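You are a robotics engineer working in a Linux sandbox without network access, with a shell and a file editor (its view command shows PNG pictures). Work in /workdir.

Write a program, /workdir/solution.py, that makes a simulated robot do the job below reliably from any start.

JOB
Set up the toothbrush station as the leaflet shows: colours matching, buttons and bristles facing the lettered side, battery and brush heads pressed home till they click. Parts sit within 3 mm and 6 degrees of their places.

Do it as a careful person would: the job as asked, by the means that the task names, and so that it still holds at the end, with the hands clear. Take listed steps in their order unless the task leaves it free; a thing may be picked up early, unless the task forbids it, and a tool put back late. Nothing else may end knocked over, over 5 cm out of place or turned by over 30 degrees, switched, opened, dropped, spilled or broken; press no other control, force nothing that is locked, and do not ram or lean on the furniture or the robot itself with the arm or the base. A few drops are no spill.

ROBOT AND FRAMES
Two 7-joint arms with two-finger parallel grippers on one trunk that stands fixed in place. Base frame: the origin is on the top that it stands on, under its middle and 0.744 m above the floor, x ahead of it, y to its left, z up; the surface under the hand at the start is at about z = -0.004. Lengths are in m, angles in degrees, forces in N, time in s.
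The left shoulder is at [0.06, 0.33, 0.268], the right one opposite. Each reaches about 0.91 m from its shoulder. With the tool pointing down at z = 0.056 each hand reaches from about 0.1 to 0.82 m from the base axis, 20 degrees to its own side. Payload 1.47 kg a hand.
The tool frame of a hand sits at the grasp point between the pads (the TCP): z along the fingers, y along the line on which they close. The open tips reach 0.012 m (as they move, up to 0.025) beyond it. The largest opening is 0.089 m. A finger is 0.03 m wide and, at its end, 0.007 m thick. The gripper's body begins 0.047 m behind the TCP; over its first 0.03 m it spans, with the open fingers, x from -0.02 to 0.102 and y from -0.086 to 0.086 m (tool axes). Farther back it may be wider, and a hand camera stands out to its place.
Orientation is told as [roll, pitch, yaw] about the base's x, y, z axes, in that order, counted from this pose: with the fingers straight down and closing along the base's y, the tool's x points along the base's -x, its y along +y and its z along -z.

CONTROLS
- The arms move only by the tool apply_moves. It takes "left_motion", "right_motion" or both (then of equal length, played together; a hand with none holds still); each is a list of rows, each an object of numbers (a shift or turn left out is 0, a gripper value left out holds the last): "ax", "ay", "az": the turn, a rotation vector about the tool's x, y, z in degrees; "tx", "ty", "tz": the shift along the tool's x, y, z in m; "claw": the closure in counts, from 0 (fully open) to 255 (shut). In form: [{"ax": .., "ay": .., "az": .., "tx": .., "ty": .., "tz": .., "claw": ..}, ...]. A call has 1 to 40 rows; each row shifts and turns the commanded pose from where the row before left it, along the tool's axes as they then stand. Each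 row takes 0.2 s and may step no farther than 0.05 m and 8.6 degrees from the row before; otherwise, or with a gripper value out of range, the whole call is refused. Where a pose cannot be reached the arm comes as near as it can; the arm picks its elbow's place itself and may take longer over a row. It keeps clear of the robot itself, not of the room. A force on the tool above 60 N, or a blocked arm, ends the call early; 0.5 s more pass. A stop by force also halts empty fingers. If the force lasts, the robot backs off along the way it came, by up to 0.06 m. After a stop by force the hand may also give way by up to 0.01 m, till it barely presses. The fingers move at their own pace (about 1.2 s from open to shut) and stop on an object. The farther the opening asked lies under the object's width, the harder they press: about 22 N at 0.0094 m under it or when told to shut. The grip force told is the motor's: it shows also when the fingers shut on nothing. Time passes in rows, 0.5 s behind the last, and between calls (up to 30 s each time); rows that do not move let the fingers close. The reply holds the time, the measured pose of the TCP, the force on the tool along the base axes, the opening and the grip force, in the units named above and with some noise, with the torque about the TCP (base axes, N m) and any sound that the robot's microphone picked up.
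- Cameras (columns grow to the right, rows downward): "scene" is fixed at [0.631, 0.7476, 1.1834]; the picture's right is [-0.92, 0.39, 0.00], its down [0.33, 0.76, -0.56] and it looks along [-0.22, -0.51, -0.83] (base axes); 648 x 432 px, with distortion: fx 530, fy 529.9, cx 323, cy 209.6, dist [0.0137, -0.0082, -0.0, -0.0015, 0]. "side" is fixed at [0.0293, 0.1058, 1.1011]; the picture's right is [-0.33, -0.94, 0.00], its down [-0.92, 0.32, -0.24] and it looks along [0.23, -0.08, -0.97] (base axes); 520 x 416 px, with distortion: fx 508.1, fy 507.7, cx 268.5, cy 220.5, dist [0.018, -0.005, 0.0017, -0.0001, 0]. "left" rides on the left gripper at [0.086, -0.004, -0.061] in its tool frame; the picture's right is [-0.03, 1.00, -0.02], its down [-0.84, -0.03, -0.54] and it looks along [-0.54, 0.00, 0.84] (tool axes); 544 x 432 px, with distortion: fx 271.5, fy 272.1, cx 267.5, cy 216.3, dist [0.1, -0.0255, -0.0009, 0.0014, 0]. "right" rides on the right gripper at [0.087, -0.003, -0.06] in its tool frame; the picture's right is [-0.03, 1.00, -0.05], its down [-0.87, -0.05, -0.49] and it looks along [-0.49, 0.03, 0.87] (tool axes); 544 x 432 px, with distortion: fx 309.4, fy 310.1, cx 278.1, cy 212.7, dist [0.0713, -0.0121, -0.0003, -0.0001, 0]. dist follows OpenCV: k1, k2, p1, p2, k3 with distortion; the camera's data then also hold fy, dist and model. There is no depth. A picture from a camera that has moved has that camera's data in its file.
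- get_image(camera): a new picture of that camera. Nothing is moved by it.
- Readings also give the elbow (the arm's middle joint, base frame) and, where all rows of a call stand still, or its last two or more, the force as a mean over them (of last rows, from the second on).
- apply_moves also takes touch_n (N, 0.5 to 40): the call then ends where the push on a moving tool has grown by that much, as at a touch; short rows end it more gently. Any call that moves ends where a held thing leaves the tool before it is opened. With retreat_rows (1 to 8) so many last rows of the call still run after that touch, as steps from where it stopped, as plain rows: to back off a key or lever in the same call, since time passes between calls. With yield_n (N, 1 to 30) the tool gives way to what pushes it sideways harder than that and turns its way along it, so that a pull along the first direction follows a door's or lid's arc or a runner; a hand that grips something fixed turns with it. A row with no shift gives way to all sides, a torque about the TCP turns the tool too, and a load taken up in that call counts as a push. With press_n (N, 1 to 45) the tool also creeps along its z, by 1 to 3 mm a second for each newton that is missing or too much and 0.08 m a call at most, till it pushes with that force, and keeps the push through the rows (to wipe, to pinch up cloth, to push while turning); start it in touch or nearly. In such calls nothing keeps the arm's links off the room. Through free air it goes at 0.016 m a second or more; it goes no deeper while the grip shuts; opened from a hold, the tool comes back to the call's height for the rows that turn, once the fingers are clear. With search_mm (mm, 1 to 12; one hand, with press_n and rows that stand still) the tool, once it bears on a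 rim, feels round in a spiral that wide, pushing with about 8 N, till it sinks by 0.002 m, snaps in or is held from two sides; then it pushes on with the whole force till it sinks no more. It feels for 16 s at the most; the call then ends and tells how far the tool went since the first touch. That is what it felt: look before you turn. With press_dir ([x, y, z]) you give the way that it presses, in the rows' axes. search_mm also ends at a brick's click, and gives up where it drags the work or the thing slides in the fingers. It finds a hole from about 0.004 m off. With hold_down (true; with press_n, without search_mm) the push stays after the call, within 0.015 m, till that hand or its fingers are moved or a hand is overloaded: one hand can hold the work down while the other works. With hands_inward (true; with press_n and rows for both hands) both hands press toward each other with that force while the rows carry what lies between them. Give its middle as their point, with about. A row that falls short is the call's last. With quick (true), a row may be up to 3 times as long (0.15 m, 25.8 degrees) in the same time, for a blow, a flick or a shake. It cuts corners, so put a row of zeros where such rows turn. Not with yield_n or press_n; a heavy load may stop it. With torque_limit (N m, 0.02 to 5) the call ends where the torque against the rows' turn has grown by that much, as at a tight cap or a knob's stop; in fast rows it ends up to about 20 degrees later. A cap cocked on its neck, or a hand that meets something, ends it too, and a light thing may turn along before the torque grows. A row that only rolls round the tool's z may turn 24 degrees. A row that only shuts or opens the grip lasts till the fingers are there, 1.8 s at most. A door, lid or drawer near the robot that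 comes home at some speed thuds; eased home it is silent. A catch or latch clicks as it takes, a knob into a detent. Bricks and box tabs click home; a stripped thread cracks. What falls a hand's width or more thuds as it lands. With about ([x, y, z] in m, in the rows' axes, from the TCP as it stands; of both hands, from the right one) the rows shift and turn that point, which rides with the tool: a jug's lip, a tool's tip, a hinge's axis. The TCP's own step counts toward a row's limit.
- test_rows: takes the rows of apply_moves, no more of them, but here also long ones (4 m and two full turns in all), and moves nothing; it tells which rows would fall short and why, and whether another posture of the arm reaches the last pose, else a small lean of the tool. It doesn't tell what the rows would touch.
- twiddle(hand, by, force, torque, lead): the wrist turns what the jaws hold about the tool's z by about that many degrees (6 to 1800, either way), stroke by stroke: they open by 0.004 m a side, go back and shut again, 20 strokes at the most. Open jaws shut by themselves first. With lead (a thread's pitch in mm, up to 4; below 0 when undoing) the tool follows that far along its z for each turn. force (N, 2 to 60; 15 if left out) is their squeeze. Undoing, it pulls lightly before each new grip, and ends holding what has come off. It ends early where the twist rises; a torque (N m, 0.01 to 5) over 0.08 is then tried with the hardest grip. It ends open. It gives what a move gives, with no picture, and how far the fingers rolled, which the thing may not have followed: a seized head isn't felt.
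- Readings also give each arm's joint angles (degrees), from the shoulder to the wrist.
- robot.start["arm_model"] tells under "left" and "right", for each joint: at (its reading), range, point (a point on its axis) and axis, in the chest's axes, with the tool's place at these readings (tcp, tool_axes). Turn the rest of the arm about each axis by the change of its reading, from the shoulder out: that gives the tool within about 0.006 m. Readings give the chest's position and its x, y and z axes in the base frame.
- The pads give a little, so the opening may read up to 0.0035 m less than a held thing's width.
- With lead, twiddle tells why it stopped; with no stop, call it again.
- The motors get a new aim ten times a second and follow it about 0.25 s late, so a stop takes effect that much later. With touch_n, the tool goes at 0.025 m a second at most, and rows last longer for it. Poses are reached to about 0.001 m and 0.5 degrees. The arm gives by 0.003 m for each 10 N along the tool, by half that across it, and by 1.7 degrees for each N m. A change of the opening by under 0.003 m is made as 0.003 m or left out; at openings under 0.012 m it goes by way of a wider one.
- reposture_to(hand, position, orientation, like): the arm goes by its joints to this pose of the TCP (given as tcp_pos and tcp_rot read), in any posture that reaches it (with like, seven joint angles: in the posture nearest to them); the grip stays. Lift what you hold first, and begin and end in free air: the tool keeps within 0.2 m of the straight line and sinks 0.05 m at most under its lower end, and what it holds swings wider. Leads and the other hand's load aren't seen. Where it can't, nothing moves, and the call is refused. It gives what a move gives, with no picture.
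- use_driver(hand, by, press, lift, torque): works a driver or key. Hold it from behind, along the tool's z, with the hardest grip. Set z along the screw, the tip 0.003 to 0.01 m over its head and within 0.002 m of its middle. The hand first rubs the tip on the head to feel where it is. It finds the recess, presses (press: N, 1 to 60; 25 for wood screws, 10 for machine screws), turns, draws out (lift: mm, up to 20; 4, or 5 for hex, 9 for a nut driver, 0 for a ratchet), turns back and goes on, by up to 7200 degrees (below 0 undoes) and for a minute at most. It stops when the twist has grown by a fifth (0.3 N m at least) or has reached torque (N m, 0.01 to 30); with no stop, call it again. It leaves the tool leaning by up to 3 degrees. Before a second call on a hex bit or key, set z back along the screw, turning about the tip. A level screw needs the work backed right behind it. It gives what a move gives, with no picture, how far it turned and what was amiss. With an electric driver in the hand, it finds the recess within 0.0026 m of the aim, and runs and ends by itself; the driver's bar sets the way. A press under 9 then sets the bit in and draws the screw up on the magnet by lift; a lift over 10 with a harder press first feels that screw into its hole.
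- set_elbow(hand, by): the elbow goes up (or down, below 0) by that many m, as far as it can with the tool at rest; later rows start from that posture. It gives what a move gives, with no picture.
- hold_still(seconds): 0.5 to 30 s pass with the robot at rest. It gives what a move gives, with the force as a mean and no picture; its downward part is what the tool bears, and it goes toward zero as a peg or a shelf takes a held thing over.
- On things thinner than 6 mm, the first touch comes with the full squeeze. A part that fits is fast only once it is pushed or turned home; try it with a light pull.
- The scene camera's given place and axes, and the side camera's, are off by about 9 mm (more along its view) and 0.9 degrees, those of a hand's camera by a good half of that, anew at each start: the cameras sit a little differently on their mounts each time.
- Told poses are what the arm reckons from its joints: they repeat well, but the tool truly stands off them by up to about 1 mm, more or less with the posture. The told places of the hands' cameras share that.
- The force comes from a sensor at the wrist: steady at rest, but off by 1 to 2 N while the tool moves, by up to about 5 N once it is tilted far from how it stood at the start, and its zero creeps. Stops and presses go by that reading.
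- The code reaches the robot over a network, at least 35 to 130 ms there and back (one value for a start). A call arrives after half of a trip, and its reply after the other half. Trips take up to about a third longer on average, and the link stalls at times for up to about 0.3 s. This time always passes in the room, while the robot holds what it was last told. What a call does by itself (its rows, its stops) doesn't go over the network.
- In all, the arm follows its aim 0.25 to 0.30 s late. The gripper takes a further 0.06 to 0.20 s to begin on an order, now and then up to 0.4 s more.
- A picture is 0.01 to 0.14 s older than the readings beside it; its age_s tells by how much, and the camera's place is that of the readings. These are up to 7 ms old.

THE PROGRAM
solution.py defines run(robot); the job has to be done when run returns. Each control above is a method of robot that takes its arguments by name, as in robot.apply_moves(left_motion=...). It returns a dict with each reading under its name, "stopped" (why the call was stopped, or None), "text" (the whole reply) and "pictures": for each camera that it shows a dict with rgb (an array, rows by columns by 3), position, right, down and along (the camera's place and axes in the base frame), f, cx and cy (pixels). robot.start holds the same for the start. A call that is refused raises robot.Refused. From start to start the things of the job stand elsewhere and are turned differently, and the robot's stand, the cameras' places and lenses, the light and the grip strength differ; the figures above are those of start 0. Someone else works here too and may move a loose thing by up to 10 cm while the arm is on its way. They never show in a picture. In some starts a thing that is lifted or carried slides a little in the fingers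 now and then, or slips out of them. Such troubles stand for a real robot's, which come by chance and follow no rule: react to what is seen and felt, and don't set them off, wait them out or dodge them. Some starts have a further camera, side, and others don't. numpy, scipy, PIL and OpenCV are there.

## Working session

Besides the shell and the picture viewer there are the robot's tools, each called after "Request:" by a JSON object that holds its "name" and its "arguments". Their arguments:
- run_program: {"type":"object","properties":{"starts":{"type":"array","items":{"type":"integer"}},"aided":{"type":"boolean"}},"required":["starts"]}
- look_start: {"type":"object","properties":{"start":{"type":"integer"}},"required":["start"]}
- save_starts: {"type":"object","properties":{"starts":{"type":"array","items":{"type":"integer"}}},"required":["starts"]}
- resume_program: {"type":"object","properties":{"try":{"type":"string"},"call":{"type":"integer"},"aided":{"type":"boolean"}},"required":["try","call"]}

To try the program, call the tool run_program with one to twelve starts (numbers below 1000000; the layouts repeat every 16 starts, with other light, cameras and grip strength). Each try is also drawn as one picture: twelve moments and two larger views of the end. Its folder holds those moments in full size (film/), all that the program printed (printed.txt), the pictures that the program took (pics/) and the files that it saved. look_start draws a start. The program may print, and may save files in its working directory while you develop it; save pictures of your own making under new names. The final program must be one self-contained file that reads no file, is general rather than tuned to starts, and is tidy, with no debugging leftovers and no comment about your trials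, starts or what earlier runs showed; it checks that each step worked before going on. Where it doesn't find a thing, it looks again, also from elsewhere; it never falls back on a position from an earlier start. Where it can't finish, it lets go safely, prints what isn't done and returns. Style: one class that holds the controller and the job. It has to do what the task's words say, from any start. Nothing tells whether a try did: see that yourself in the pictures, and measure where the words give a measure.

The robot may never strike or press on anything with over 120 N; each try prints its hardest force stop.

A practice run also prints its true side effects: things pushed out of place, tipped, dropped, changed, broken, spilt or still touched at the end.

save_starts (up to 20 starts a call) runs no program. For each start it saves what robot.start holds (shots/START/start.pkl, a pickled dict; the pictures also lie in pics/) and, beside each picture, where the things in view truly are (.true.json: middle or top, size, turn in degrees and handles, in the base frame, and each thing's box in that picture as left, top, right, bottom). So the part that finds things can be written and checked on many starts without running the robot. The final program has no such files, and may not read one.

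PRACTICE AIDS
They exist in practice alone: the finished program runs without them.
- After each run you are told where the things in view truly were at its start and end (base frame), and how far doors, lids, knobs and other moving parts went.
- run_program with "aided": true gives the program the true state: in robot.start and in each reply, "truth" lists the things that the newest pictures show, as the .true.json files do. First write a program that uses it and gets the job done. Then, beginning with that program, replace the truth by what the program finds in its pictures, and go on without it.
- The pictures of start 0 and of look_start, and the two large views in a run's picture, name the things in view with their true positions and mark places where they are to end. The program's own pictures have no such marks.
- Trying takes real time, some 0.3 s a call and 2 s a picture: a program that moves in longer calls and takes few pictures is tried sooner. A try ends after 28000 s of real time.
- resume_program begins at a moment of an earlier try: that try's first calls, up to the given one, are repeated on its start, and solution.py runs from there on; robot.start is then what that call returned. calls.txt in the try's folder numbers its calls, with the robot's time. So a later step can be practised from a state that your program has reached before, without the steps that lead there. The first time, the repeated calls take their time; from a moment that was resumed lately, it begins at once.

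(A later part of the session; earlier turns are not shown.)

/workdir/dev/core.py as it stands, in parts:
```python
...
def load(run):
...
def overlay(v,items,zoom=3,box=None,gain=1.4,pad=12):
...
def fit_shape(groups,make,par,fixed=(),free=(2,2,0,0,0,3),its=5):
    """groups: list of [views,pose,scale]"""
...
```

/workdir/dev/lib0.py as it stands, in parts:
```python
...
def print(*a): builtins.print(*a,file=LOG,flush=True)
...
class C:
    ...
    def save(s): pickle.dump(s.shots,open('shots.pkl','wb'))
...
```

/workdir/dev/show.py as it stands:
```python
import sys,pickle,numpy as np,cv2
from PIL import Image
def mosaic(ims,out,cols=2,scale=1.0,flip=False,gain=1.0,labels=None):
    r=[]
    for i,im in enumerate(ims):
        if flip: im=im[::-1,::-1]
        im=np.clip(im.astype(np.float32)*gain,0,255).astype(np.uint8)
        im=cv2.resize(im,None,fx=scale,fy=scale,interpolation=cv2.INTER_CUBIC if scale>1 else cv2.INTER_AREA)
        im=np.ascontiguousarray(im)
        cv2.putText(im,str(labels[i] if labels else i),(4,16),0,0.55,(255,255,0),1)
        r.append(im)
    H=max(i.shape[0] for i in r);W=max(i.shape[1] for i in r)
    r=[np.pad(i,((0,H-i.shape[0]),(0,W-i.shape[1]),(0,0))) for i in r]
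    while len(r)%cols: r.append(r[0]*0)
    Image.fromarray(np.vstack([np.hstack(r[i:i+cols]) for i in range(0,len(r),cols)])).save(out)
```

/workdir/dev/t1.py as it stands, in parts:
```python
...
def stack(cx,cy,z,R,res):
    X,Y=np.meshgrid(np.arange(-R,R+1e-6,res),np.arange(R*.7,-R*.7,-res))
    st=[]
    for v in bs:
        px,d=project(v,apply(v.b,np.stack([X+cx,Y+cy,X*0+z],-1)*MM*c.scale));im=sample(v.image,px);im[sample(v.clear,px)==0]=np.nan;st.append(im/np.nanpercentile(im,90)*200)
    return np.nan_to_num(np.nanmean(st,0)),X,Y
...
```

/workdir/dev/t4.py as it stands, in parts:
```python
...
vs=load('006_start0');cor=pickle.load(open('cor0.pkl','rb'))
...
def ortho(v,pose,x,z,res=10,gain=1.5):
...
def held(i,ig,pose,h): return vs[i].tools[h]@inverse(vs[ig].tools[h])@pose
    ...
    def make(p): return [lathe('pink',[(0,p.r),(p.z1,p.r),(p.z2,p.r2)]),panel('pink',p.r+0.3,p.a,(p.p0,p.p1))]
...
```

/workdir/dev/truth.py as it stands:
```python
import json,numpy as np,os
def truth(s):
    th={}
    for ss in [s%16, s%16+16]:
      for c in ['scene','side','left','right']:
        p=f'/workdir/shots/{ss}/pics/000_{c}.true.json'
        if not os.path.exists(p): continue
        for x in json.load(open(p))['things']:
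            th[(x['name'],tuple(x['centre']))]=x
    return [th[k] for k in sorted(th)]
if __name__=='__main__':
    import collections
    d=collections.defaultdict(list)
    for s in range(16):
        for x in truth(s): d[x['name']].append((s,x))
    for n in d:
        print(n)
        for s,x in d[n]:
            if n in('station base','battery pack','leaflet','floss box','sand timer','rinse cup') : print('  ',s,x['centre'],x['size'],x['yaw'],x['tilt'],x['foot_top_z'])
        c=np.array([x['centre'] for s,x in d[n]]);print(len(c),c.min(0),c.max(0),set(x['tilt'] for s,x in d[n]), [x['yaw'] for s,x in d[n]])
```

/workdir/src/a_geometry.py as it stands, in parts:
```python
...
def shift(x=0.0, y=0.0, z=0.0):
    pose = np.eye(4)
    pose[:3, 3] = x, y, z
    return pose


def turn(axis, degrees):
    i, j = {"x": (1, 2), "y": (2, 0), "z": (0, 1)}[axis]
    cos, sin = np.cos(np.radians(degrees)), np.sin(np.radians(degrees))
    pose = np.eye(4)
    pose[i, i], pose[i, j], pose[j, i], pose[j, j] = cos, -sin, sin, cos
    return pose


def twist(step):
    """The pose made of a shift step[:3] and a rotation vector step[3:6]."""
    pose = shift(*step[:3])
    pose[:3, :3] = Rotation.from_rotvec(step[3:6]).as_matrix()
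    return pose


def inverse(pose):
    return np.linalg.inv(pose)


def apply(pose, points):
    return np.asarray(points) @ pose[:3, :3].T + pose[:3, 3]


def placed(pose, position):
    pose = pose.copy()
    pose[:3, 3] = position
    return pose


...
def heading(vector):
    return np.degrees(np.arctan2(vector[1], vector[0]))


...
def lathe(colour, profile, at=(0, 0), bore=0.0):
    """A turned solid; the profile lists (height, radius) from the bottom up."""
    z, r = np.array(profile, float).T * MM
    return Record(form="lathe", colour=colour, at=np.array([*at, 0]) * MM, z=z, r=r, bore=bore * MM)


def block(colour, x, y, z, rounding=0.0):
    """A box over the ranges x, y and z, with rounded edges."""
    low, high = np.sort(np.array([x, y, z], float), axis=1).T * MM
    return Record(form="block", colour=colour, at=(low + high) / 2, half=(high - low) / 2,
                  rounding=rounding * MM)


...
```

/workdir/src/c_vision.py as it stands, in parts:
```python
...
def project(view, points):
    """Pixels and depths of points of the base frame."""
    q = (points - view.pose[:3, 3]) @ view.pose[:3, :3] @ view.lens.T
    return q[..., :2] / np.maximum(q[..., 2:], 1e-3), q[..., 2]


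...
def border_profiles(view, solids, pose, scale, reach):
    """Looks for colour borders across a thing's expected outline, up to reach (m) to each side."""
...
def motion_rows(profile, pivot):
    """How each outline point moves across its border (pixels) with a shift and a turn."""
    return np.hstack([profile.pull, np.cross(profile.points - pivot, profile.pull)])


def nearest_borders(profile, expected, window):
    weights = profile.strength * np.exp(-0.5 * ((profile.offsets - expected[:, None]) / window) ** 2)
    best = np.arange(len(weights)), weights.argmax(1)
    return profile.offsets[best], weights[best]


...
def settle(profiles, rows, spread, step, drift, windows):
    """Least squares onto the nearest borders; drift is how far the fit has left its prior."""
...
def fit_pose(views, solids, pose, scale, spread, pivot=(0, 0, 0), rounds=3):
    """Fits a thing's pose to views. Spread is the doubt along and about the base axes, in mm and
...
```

View /workdir/viz/a.png

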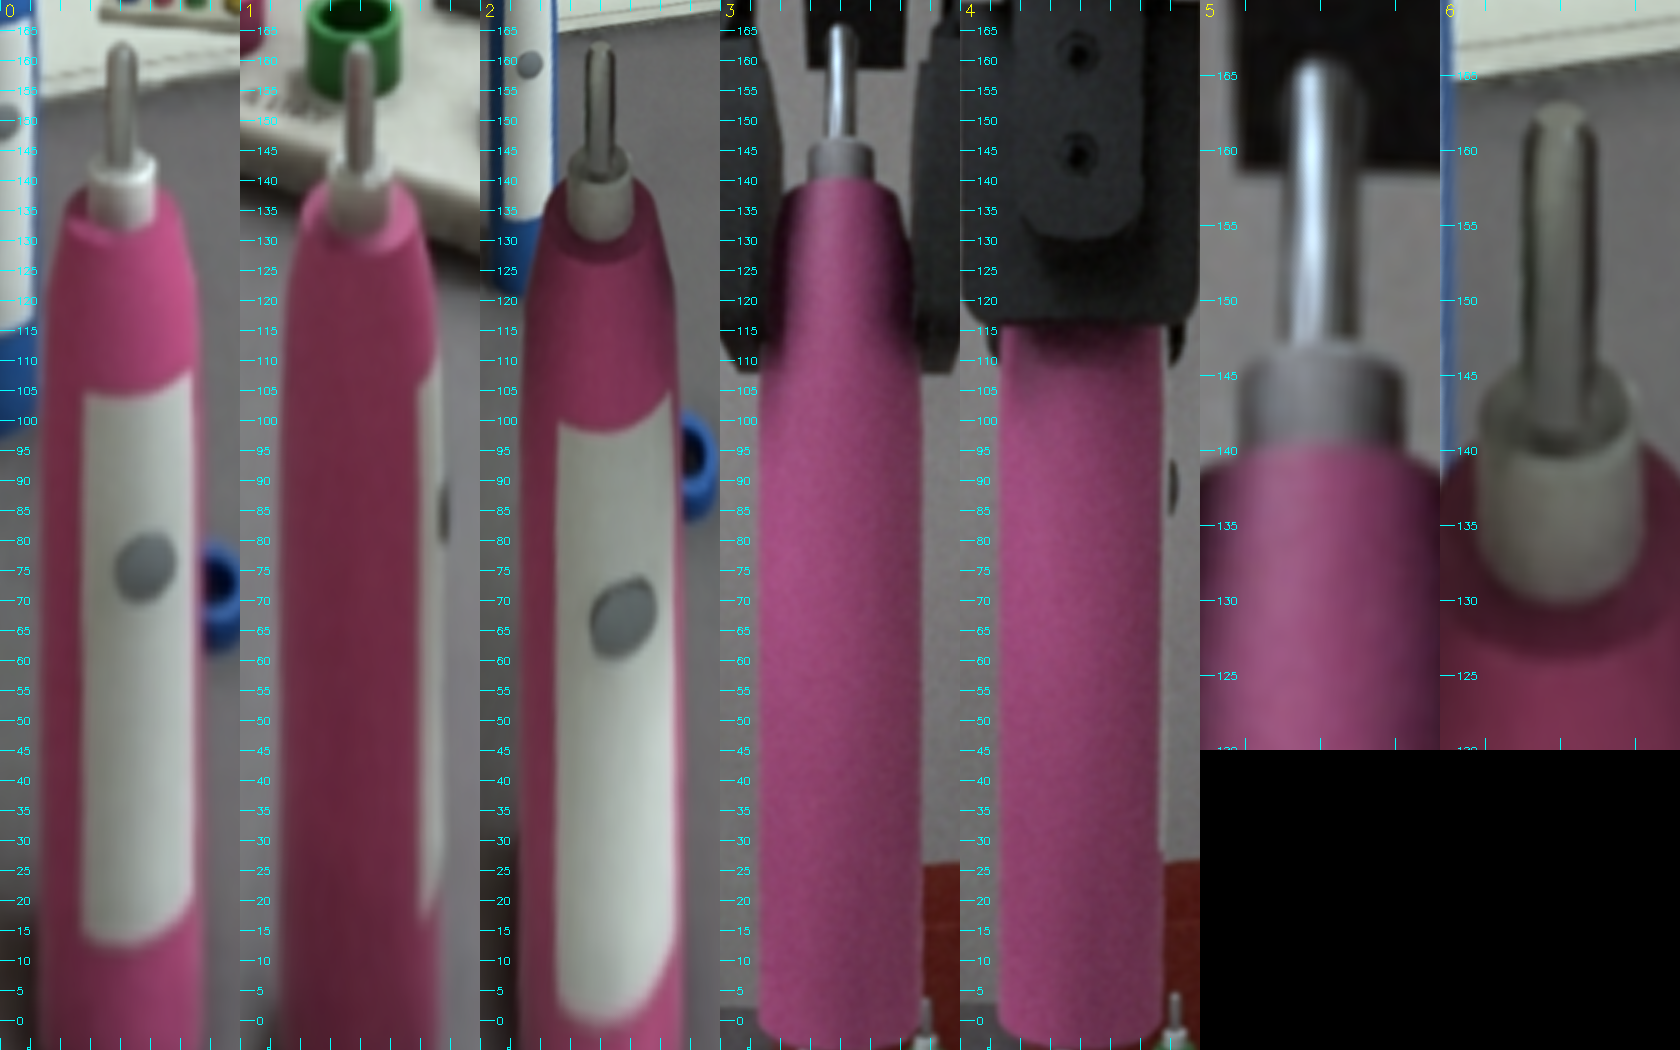

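```bash
cd /workdir/dev && cat > t5.py <<'E'
from core import *
def darkmask(v): v.clear=v.frame*(1-cv2.dilate(cv2.morphologyEx((v.image.max(2)<45).astype(np.uint8),cv2.MORPH_OPEN,np.ones((25,25))),np.ones((11,11))))
print({h:(c[:3,3]*1e3).round(1) for h,c in pickle.load(open('cor0.pkl','rb')).items()})
def calib2(views, pose, scale, corrections,fs,BASE):
    mount = [5 * MM] * 2+[12*MM] + [np.radians(0.6)] * 3+[fs]
    spread = np.array([0.01, 0.01, 0.01, 0, 0, 0.05, 0.04] + mount + mount)
    drift = np.zeros(len(spread));F={h:1.0 for h in SIDES}
    corrections = dict(corrections)
    for v in views:
        if not hasattr(v,'l0'): v.l0=v.lens.copy()
    for reach, windows in ((12, (8,6, 5, 4)),(12, (6, 5, 4, 3)), (6, (3, 2, 1.5)), (3, (1.5, 1, 0.8)), (2, (0.8, 0.8)), (2, (0.8, 0.8))):
        for view in views:
            view.pose = view.told @ corrections[view.hand];view.lens=view.l0.copy();view.lens[:2,:2]*=F[view.hand]
        profiles = [p for p in (border_profiles(v, BASE, pose, scale, reach * MM) for v in views) if p]
        rows = []
        for profile in profiles:
            camera = profile.view.pose
            own = -motion_rows(profile, camera[:3, 3]) @ np.kron(np.eye(2), camera[:3, :3])
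            q=((profile.points-camera[:3,3])@camera[:3,:2])@camera[:3,:2].T
            own=np.c_[own,np.sum(q*profile.pull,1)]
            growth = np.sum(profile.pull * (profile.points - pose[:3, 3]), 1, keepdims=True)
            rows.append(np.hstack([motion_rows(profile, pose[:3, 3]), growth]
                                  + [own * (profile.view.hand == hand) for hand in SIDES]))
        step = settle(profiles, rows, spread, np.zeros(len(spread)), drift, windows)
        drift += step
        pose = placed(twist(step) @ pose, pose[:3, 3] + step[:3])
        scale *= 1 + step[6]
        for hand, own in zip(SIDES, (step[7:14], step[14:])):
            corrections[hand] = corrections[hand] @ twist(own[:6]);F[hand]*=1+own[6]
    weights = np.concatenate([nearest_borders(p, r @ step, 1.0)[1] for p, r in zip(profiles, rows)])
    return Record(pose=pose, scale=scale, corrections=corrections, quality=weights.mean(),F=F)
if __name__=='__main__':
  for run in ['006_start0','005_start3','005_start6','005_start8','005_start12','005_start13']:
    s=int(run.split('start')[1]);t=[x for x in truth(s) if x['name']=='station base'][0]
    bs=[v for v in load(run) if v.tag in('base','survey')]
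    for v in bs: darkmask(v)
    for fs in (0,0.03):
        c=calib2(bs,shift(*t['centre'][:2],t['foot_top_z'][0])@turn('z',t['yaw']),0.96,{h:np.eye(4) for h in SIDES},fs,BASE)
        print(run,c.pose[:3,3],t['centre'][:2],t['foot_top_z'][0],round(c.scale*300,1),t['size'][0],round(c.quality,3),[(c.corrections[h][:3,3]*1e3).round(1) for h in SIDES],np.round(list(c.F.values()),4))
E
time python t5.py
```

```text
{'left': array([ -1.4,   2.6, -13.5]), 'right': array([-0.2, -1.4,  8.1])}
006_start0 [ 0.3041  0.1044 -0.0042] [0.304, 0.105] -0.004 281.1 0.282 0.781 [array([ -1.4,   2.6, -13.5]), array([-0.2, -1.4,  8.1])] [1. 1.]
006_start0 [ 0.3041  0.1044 -0.0042] [0.304, 0.105] -0.004 281.2 0.282 0.78 [array([ -1.4,   2.6, -13.3]), array([-0.2, -1.4,  8. ])] [0.9982 1.0002]
005_start3 [ 0.3291  0.1196 -0.0043] [0.329, 0.119] -0.004 284.4 0.286 0.803 [array([-1.5,  1.6, -4.4]), array([-1.2,  3.7,  5.7])] [1. 1.]
005_start3 [ 0.3291  0.1196 -0.0042] [0.329, 0.119] -0.004 284.1 0.286 0.804 [array([-1.5,  1.9, -0.9]), array([-1.4,  4.3, 10.2])] [0.9909 0.9868]
005_start6 [ 0.2606  0.0509 -0.0064] [0.26, 0.051] -0.007 282.4 0.284 0.804 [array([-3.8, -0.1,  2.3]), array([-0.8, -0.4, -9.2])] [1. 1.]
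005_start6 [ 0.2606  0.0508 -0.0064] [0.26, 0.051] -0.007 282.2 0.284 0.805 [array([-3.7, -0.1,  2.9]), array([-0.5,  0.2, -5.9])] [0.9988 0.991 ]
005_start8 [ 0.1953  0.0733 -0.001 ] [0.195, 0.073] -0.001 290.6 0.292 0.801 [array([-3.8, -3.9, -2.3]), array([-6.9, -5.3,  4.8])] [1. 1.]
005_start8 [ 0.1953  0.0733 -0.001 ] [0.195, 0.073] -0.001 290.5 0.292 0.803 [array([-4.5, -3.1,  3.3]), array([-6.7, -4.9,  7.6])] [0.9838 0.9916]
005_start12 [ 0.1985 -0.0385  0.0022] [0.198, -0.037] -0.001 298.7 0.3 0.642 [array([4.4, 2.4, 4. ]), array([ -3.5,  -1.4, -11.3])] [1. 1.]
005_start12 [ 0.1985 -0.0385  0.0022] [0.198, -0.037] -0.001 298.7 0.3 0.642 [array([4.4, 2.4, 3.7]), array([ -3.5,  -1.4, -11.7])] [1.0009 1.0011]
005_start13 [ 0.1939 -0.0202 -0.0084] [0.194, -0.02] -0.009 279.0 0.281 0.826 [array([-4.8,  1.4, 18.3]), array([ -2.3,  -1.6, -10.8])] [1. 1.]
005_start13 [ 0.1939 -0.0202 -0.0084] [0.194, -0.02] -0.009 279.0 0.281 0.826 [array([-4.9,  1.7, 20. ]), array([ -2.3,  -1.6, -10.4])] [0.9946 0.999 ]
real	0m13.412s
user	0m20.334s
sys	0m0.588s
```

```bash
cd /workdir/dev && cat > t6.py <<'E'
from t5 import *
run='005_start12';s=12
t=[x for x in truth(s) if x['name']=='station base'][0]
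bs=[v for v in load(run) if v.tag in('base','survey')]
for v in bs: darkmask(v)
for v in bs: print(v.tag,v.hand,[ (x['centre'],x['yaw']) for x in v.truth if x['name']=='station base'],v.tool[:3,3],v.o['stopped'])
c=calib2(bs,shift(*t['centre'][:2],t['foot_top_z'][0])@turn('z',t['yaw']),1.0,{h:np.eye(4) for h in SIDES},0,BASE)
print(c.pose[:3,3],c.quality,c.scale)
mosaic([overlay(v,[(BASE,c.pose,c.scale)],-480,gain=1.2) for v in bs if v.tag=='base'],'/workdir/viz/a.png',cols=4)
E
time python t6.py
```

```text
{'left': array([ -1.4,   2.6, -13.5]), 'right': array([-0.2, -1.4,  8.1])}
survey left [([0.198, -0.037, 0.022], 73.0)] [0.266  0.4628 0.3478] None
survey left [([0.198, -0.037, 0.022], 73.0)] [0.5167 0.4429 0.3481] None
survey left [([0.198, -0.037, 0.022], 73.0)] [0.5159 0.1325 0.3475] None
survey left [([0.198, -0.037, 0.022], 73.0)] [0.2157 0.1334 0.3477] None
base left [([0.198, -0.037, 0.022], 73.0)] [0.1743 0.0285 0.2567] None
base left [([0.198, -0.037, 0.022], 73.0)] [ 0.1924 -0.0583  0.2334] None
base left [([0.198, -0.037, 0.022], 73.0)] [ 0.2847 -0.0826  0.2646] None
base left [([0.198, -0.037, 0.022], 73.0)] [ 0.1785 -0.0531  0.2438] None
survey right [([0.198, -0.037, 0.022], 73.0)] [ 0.2313 -0.4561  0.3588] None
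survey right [([0.198, -0.037, 0.022], 73.0)] [ 0.4822 -0.4367  0.3589] None
survey right [([0.198, -0.037, 0.022], 73.0)] [ 0.481  -0.1262  0.3579] None
survey right [([0.198, -0.037, 0.022], 73.0)] [ 0.1813 -0.1258  0.3583] None
base right [([0.198, -0.037, 0.022], 73.0)] [ 0.1513 -0.0871  0.2701] None
base right [([0.198, -0.037, 0.022], 73.0)] [ 0.1706 -0.0289  0.2446] None
base right [([0.198, -0.037, 0.022], 73.0)] [ 0.2952 -0.0183  0.2771] None
base right [([0.198, -0.037, 0.022], 73.0)] [ 0.206  -0.0162  0.2558] None
[ 0.1985 -0.0385  0.0022] 0.642251646188478 0.9957053729058091
real	0m2.034s
user	0m2.643s
sys	0m0.164s
```

View /workdir/viz/a.png

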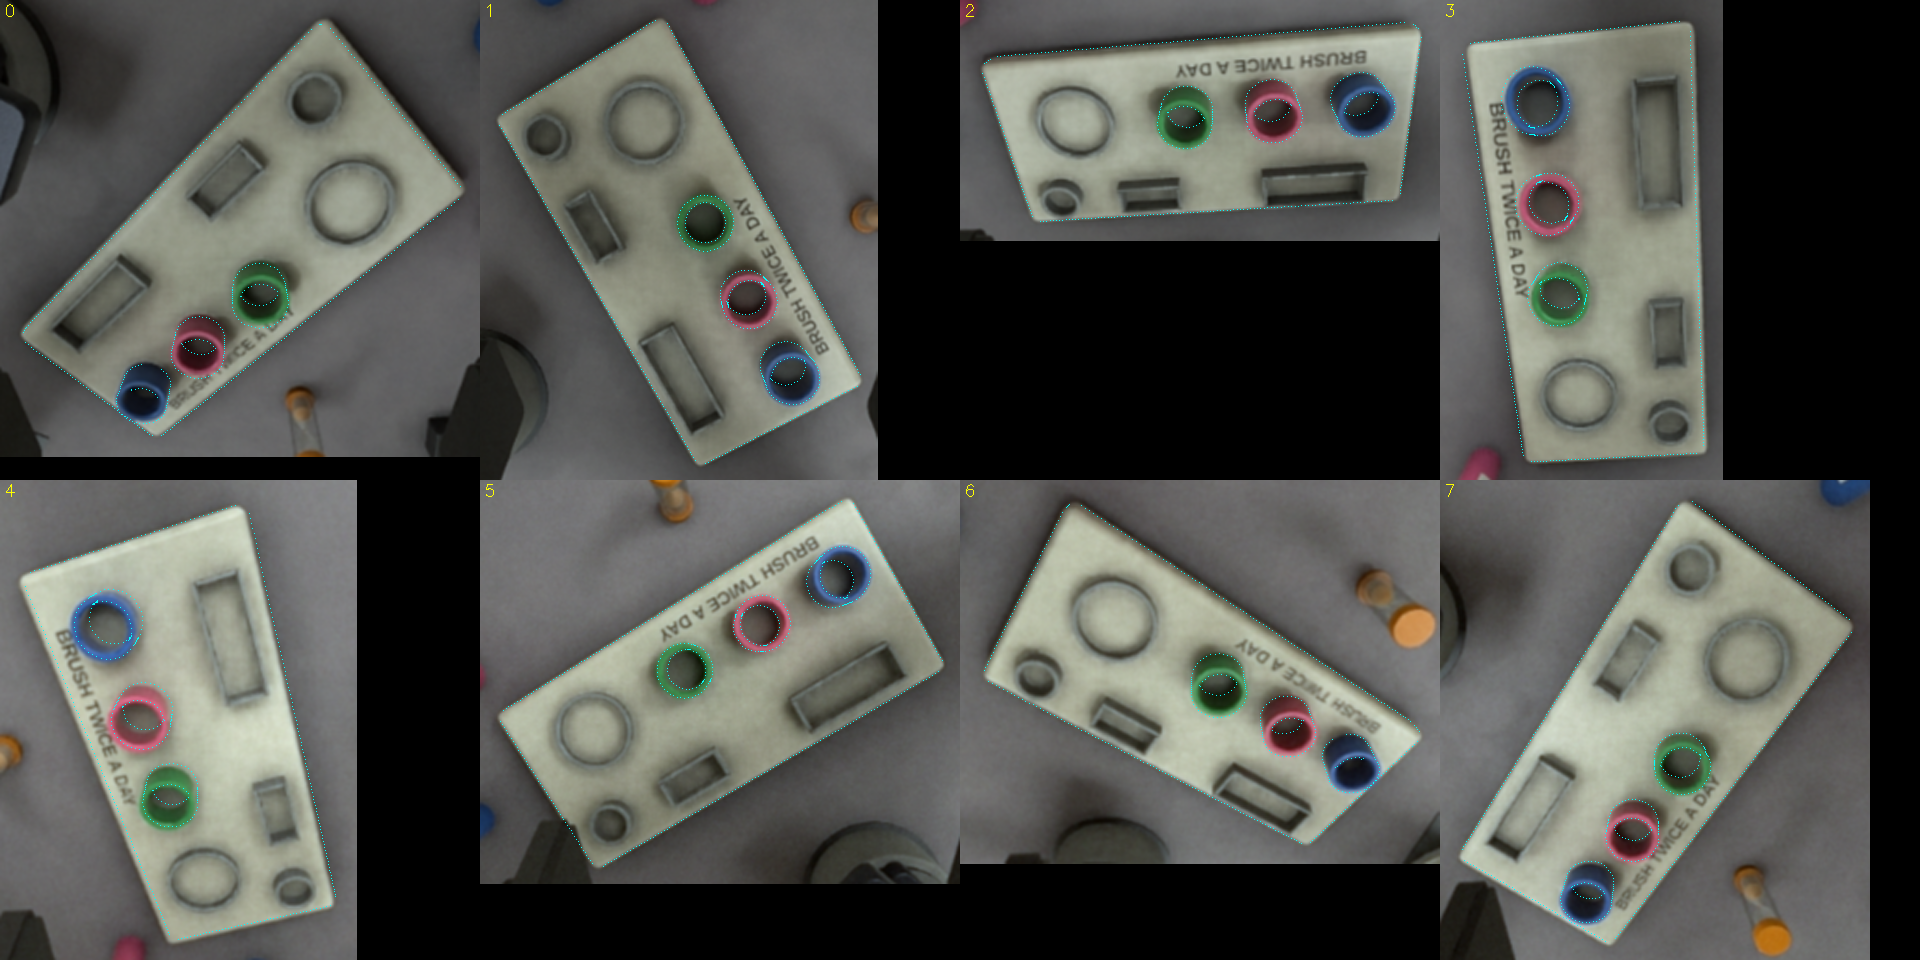

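```bash
cd /workdir/dev && cat >> t6.py <<'E'
raw=pickle.load(open(f'/workdir/runs/{run}/shots.pkl','rb'))
for v,p in zip(bs,raw):
    f=fit_pose([v],BASE,c.pose,c.scale,(3,3,3,0,0,1))
    print(v.tag,v.hand,((f.pose[:3,3]-c.pose[:3,3])*1e3).round(1),round(heading(f.pose[:3,0])-heading(c.pose[:3,0]),2),round(f.quality,2),round(f.share,2),(inverse(v.tool)@v.told)[:3,3],p.get('age_s'),v.o[v.hand+'_joint angles'])
for h in SIDES:
  c=calib2([v for v in bs if v.hand==h],shift(*t['centre'][:2],t['foot_top_z'][0])@turn('z',t['yaw']),1.0,{h:np.eye(4) for h in SIDES},0,BASE)
  print(c.pose[:3,3],c.quality,c.scale,c.corrections[h][:3,3],Rotation.from_matrix(c.corrections[h][:3,:3]).as_rotvec(degrees=True))
E
time python t6.py | tail -19
```

```text
[ 0.1985 -0.0385  0.0022] 0.642251646188478 0.9957053729058091
survey left [0. 0. 0.] 0.0 0.0 0.0 [ 0.0904  0.0003 -0.0606] 0.032 [-31.8, -61.8, 19.2, 148.9, -16.8, 78.4, 71.1]
survey left [0. 0. 0.] 0.0 0.0 0.0 [ 0.0901  0.0003 -0.0606] 0.044 [-48.6, -6.7, 48.6, 108.7, -31.7, 77.6, 97.3]
survey left [-0.2 -0.4  0.2] -0.19 0.88 0.27 [ 0.0902  0.0003 -0.0609] 0.047 [-0.1, 30.7, 57.8, 71.7, -49.2, 118.9, 137.1]
survey left [0.2 0.4 0.2] -0.05 0.76 0.8 [ 0.09    0.0005 -0.0609] 0.044 [-6.1, -37.6, 53.4, 117.3, 0.5, 110.0, 124.9]
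base left [-0.6  2.6  0.2] -0.11 0.81 1.0 [ 0.0899  0.     -0.0609] 0.041 [141.8, -45.5, -56.2, 129.1, -29.4, 90.4, -139.5]
base left [-0.4  0.2  0.6] -0.1 0.85 1.0 [ 0.0898  0.0002 -0.0609] 0.038 [56.0, 3.9, 29.4, 113.1, -25.0, 85.8, 137.5]
base left [-0.3  0.3 -0.2] -0.04 0.77 1.0 [ 0.0901 -0.     -0.0606] 0.044 [50.0, -4.8, 12.8, 117.3, -3.6, 62.9, 44.2]
base left [-2.   1.2  0.2] -0.11 0.83 1.0 [ 0.0899  0.0002 -0.0605] 0.051 [72.8, -25.1, -5.7, 144.0, 16.2, 46.3, -52.6]
survey right [-5.1  1.6  1. ] -0.51 0.92 0.14 [ 0.0821 -0.0049 -0.0584] 0.024 [-31.2, -66.1, 13.3, 146.8, -13.8, 86.1, 65.0]
survey right [0. 0. 0.] 0.0 0.0 0.0 [ 0.0819 -0.0045 -0.0584] 0.022 [-43.6, -14.9, 38.7, 112.5, -20.1, 77.1, 88.7]
survey right [-1.4  0.3 -1.7] 0.31 0.71 0.69 [ 0.0824 -0.0051 -0.0588] 0.049 [-11.6, 22.2, 65.0, 80.6, -38.7, 112.0, 138.2]
survey right [ 0.1 -1.  -0. ] -0.04 0.85 1.0 [ 0.0823 -0.0048 -0.059 ] 0.046 [-3.6, -46.0, 48.3, 118.2, 8.0, 112.0, 121.8]
base right [ 2.5 -0.3  2.2] -0.17 0.85 1.0 [ 0.0821 -0.0047 -0.0588] 0.023 [128.1, -57.8, -39.5, 141.4, -29.8, 92.4, -135.2]
base right [0.1 0.  0.5] 0.11 0.87 0.98 [ 0.0822 -0.0048 -0.0588] 0.04 [35.0, -25.9, 42.2, 133.5, -4.2, 78.0, 118.9]
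base right [ 0.3 -0.5 -0.3] -0.04 0.69 1.0 [ 0.0819 -0.0042 -0.0588] 0.036 [44.7, -16.1, 7.0, 125.0, 2.7, 72.1, 30.6]
base right [-0.  -1.2  0.4] 0.13 0.78 1.0 [ 0.0824 -0.0046 -0.0587] 0.033 [67.8, -33.3, -7.8, 145.2, 7.3, 58.6, -52.4]
[ 0.1976 -0.0373 -0.001 ] 0.8088177202311464 0.9958257681323267 [0.0024 0.0025 0.0074] [-0.112  -0.1482  0.2002]
[ 0.1991 -0.0393  0.0019] 0.7237638328896469 0.992997417060422 [-0.0022 -0.0032 -0.0098] [-0.5736 -0.2846  0.3084]
real	0m2.910s
user	0m4.307s
sys	0m0.190s
```

```bash
cd /workdir/dev && cat > t7.py <<'E'
from t4 import *
ims=[]
def do(idx,P,make,par,fixed=(),free=(2,2,0,0,0,3),extra=[]):
    G=[[[vs[i] for i in idx],P,S]]
    G[0][1]=fit_pose(G[0][0],make(Record(**par)),P,S,free).pose
    for i,ig,h in extra: G.append([[vs[i]],held(i,ig,G[0][1],h),S])
    par=fit_shape(G,make,par,fixed=fixed,free=free,its=6)
    print('   ',G[0][1][:3,3],heading(G[0][1][:3,0]))
    for g in G:
        for v in g[0]: ims.append(overlay(v,[(make(Record(**par)),g[1],S)],-300,gain=1.6))
    return G[0][1]
do((19,20,21),shift(0.397,0.239,Z),lambda p:[lathe('pink',[(0,p.r),(p.h,p.r)],bore=p.b)],dict(r=9.5,h=8,b=6),extra=[(32,31,'left'),(33,31,'left'),(35,31,'left')])
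do((22,23,40),shift(0.5,0.016,Z),lambda p:[lathe('orange',[(0,p.r),(p.h,p.r)]),lathe('orange',[(p.h2,p.r),(p.h3,p.r)])],dict(r=11.5,h=8,h2=72,h3=80))
do((36,37,41),shift(0.554,-0.267,Z)@turn('z',42),lambda p:[block('teal',(-p.a,p.a),(-p.b,p.b),(0,p.h),p.r)],dict(a=20,b=8,h=46,r=4))
do((38,39),shift(0.108,-0.197,Z),lambda p:[lathe('yellow',[(0,p.r),(p.h,p.r2)])],dict(r=22,h=75,r2=28))
P=do((40,41,42,43),shift(0.357,-0.095,Z+0.0097)@turn('z',-109),lambda p:[lathe('light',[(0,p.r),(p.z1,p.r1),(p.z2,p.r2),(p.z3,p.r3)]),block('light',(-p.a,p.a),(p.y0,p.y1),(p.z4,p.z5),1.5)],dict(r=6.8,z1=20,r1=6.8,z2=34,r2=3.8,z3=60,r3=3.5,a=5.5,y0=-11,y1=3,z4=58,z5=81),fixed=('z3',))
mosaic(ims,'/workdir/viz/a.png',cols=6)
o=[ortho(vs[i],P,(-16,16),(-5,90),9) for i in (40,41,43)]+[ortho(vs[i],held(i,45,P,'right'),(-16,16),(-5,90),9,g) for i,g in ((46,2),(47,1))]+[ortho(vs[44],P,(-16,16),(-5,90),9,2)]
mosaic(o,'/workdir/viz/b.png',cols=6)
E
time python t7.py
```

```text
{'r': 9.28, 'h': 7.67, 'b': 6.13} q 0.658
    [ 0.397   0.2388 -0.0037] 2.2692271455730417e-15
{'r': 11.02, 'h': 8.65, 'h2': 71.85, 'h3': 79.96} q 0.67
    [ 0.5006  0.0155 -0.0037] -8.034833374782929e-15
{'a': 19.79, 'b': 7.62, 'h': 46.14, 'r': 4.52} q 0.89
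    [ 0.5543 -0.2671 -0.0037] 42.61778804498493
{'r': 21.56, 'h': 73.36, 'r2': 27.79} q 0.468
    [ 0.1086 -0.1972 -0.0037] -2.2087235105403413e-14
{'r': 6.53, 'z1': 20.62, 'r1': 7.16, 'z2': 34.87, 'r2': 4.73, 'z3': 60.0, 'r3': 2.69, 'a': 5.22, 'y0': -10.41, 'y1': 2.37, 'z4': 59.14, 'z5': 81.04} q 0.397
    [ 0.3586 -0.0949  0.006 ] -108.6830627627296
real	0m2.649s
user	0m2.780s
sys	0m0.237s
```

View /workdir/viz/a.png

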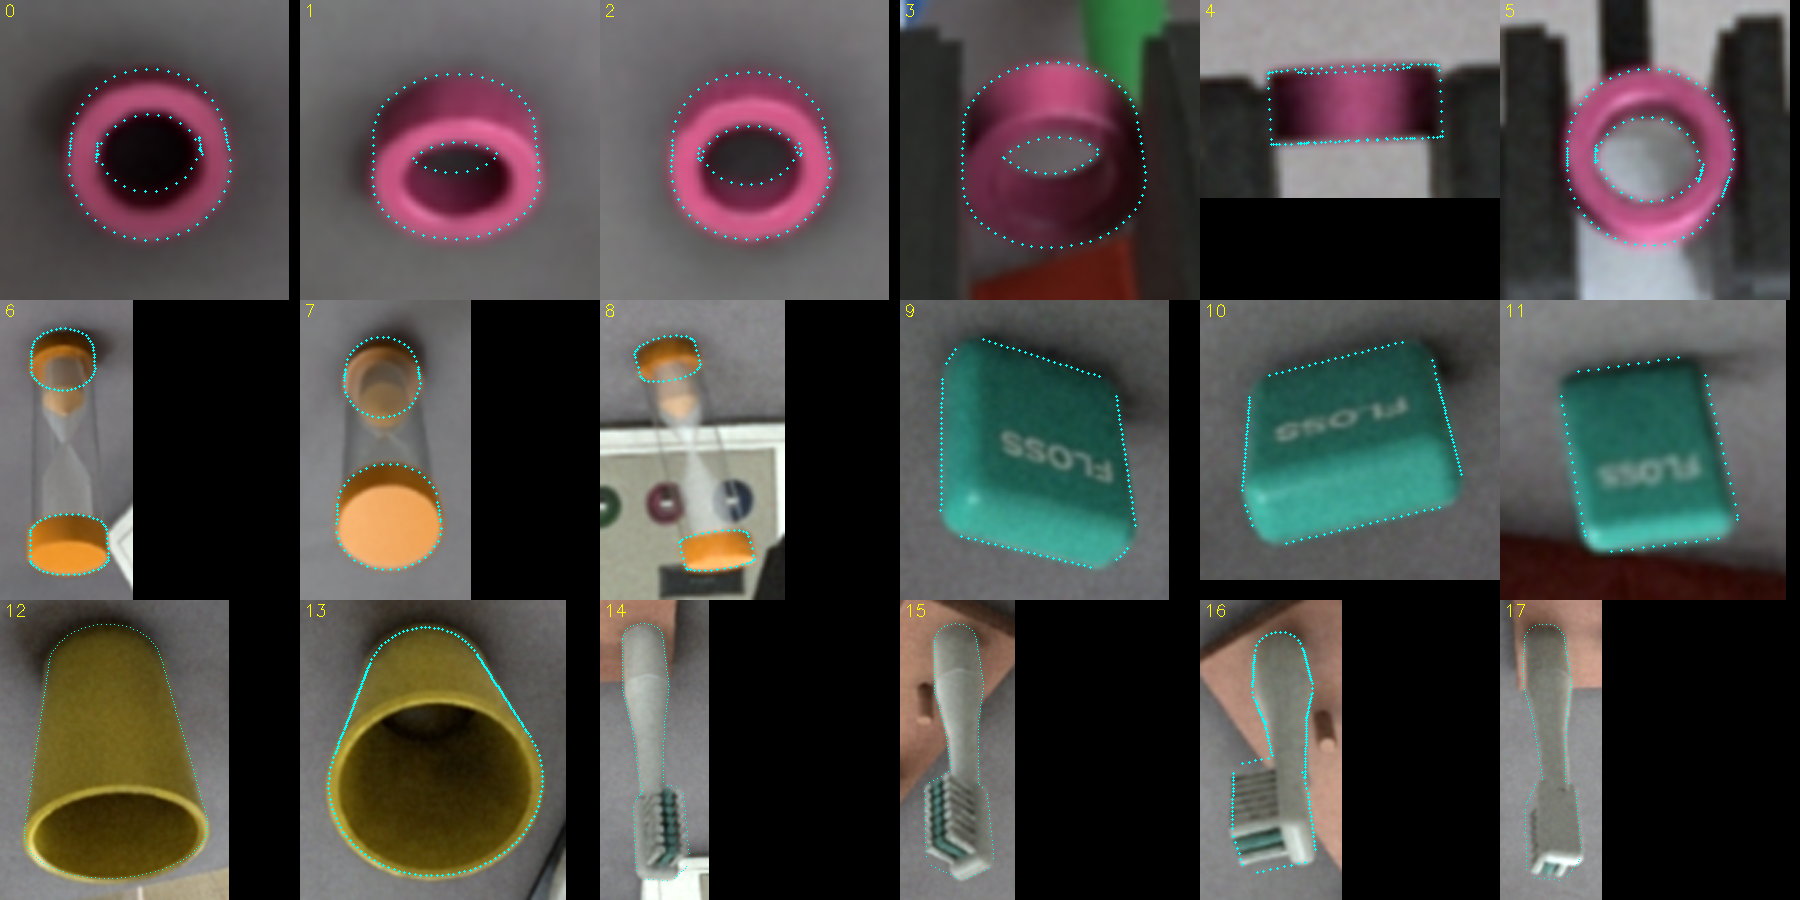

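View /workdir/viz/b.png

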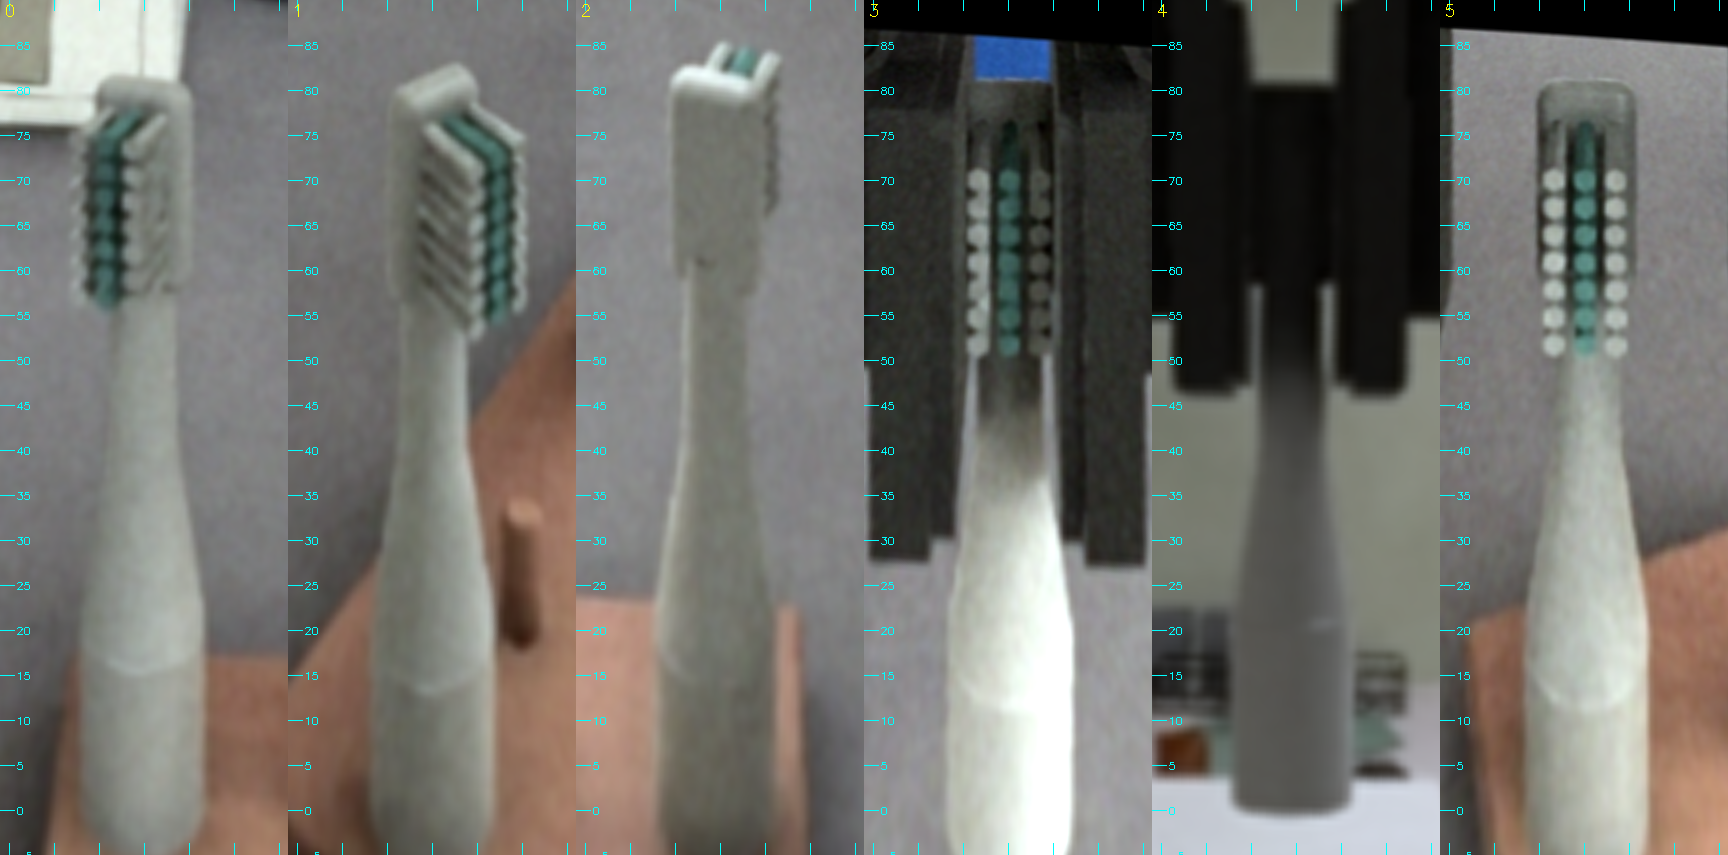

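```bash
cd /workdir/dev && cat > t8.py <<'E'
from t4 import *
from PIL import Image
ims=[vs[i].image for i in (50,51,53,54,55)]
print(sorted(glob.glob('/workdir/runs/003_start0/pics/*.png')))
import os
print(os.listdir('/workdir/runs/003_start0'))
v3=pickle.load(open('/workdir/runs/003_start0/shots.pkl','rb'))
ims.append(v3[11]['rgb'])
v4=load('004_start0')
ims+=[v4[i].image for i in (0,1,3,5,7,8)]
mosaic(ims,'/workdir/viz/a.png',cols=4,flip=True,gain=1.7,scale=0.9)
E
time python t8.py
```

```text
['/workdir/runs/003_start0/pics/000_left.png', '/workdir/runs/003_start0/pics/000_right.png', '/workdir/runs/003_start0/pics/000_scene.png', '/workdir/runs/003_start0/pics/000_side.png', '/workdir/runs/003_start0/pics/003_left.png', '/workdir/runs/003_start0/pics/006_left.png', '/workdir/runs/003_start0/pics/008_left.png', '/workdir/runs/003_start0/pics/010_left.png', '/workdir/runs/003_start0/pics/013_left.png', '/workdir/runs/003_start0/pics/015_left.png', '/workdir/runs/003_start0/pics/017_left.png', '/workdir/runs/003_start0/pics/019_left.png', '/workdir/runs/003_start0/pics/022_left.png', '/workdir/runs/003_start0/pics/025_left.png', '/workdir/runs/003_start0/pics/029_right.png', '/workdir/runs/003_start0/pics/033_right.png']
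['film', 'calls.txt', 'solution.py', 'printed.txt', 'shots.pkl', 'pics', 'film.png']
real	0m2.071s
user	0m2.169s
sys	0m0.269s
```

View /workdir/viz/a.png

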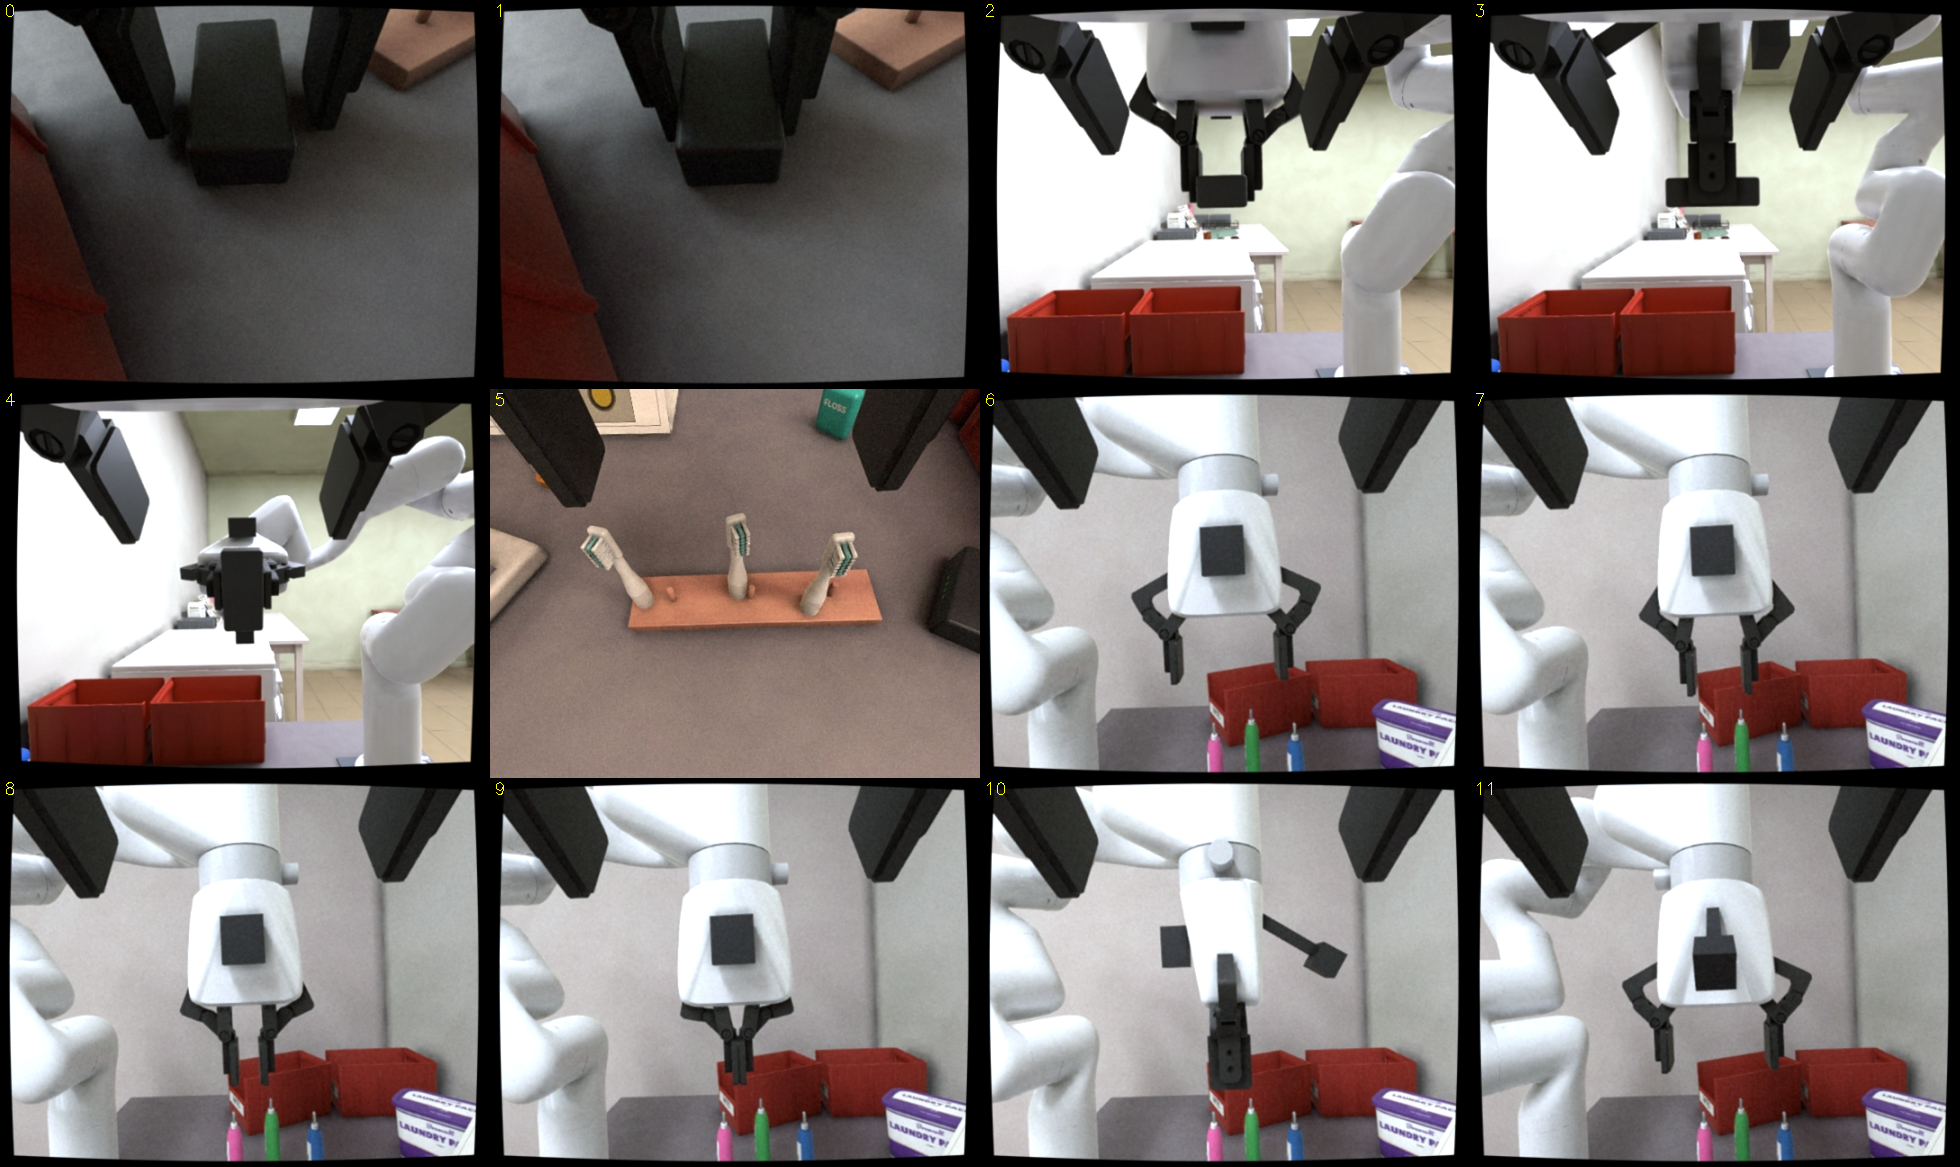

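```bash
cd /workdir/dev && cat > t9.py <<'E'
from t4 import *
v4=load('004_start0')
for v in v4: v.pose=v.told@cor[v.hand]
def rect(v,T,ax,x,z,res=3,gain=2.0):
    X,Zz=np.meshgrid(np.arange(x[0],x[1],1/res),np.arange(z[0],z[1],1/res))
    P=np.stack([X,0*X,Zz] if ax=='x' else [0*X,X,Zz],-1)*MM
    px,_=project(v,apply(T,P))
    im=cv2.remap(v.image,px[...,0].astype(np.float32),px[...,1].astype(np.float32),cv2.INTER_CUBIC)
    im=(np.clip(im/160,0,1)**0.6*255).astype(np.uint8)
    for k in range(int(np.ceil(z[0]/10))*10,int(z[1]),10):
        y=int((k-z[0])*res);im[y,::4]=(255,0,0);cv2.putText(im,str(k),(0,y+4),0,0.35,(0,0,255),1)
    for k in range(int(np.ceil(x[0]/10))*10,int(x[1]),10):
        c=int((k-x[0])*res);im[::4,c]=(255,0,0);cv2.putText(im,str(k),(c-8,im.shape[0]-4),0,0.35,(0,0,255),1)
    return im
ims=[rect(v4[i],v4[i].tools['left'],'y',(-10,95),(-220,40),3.5) for i in (0,1,5)]+[rect(v4[7],v4[7].tools['left'],'x',(-70,115),(-220,40),3.5)]
print([v4[i].o['left_gripper_width'] for i in (0,1,5,7)])
import numpy as np
from PIL import Image
Image.fromarray(np.hstack(ims)).save('/workdir/viz/a.png')
E
time python t9.py
```

```text
[0.0887, 0.0431, 0.0, 0.0887]
real	0m1.752s
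user	0m1.936s
sys	0m0.212s
```

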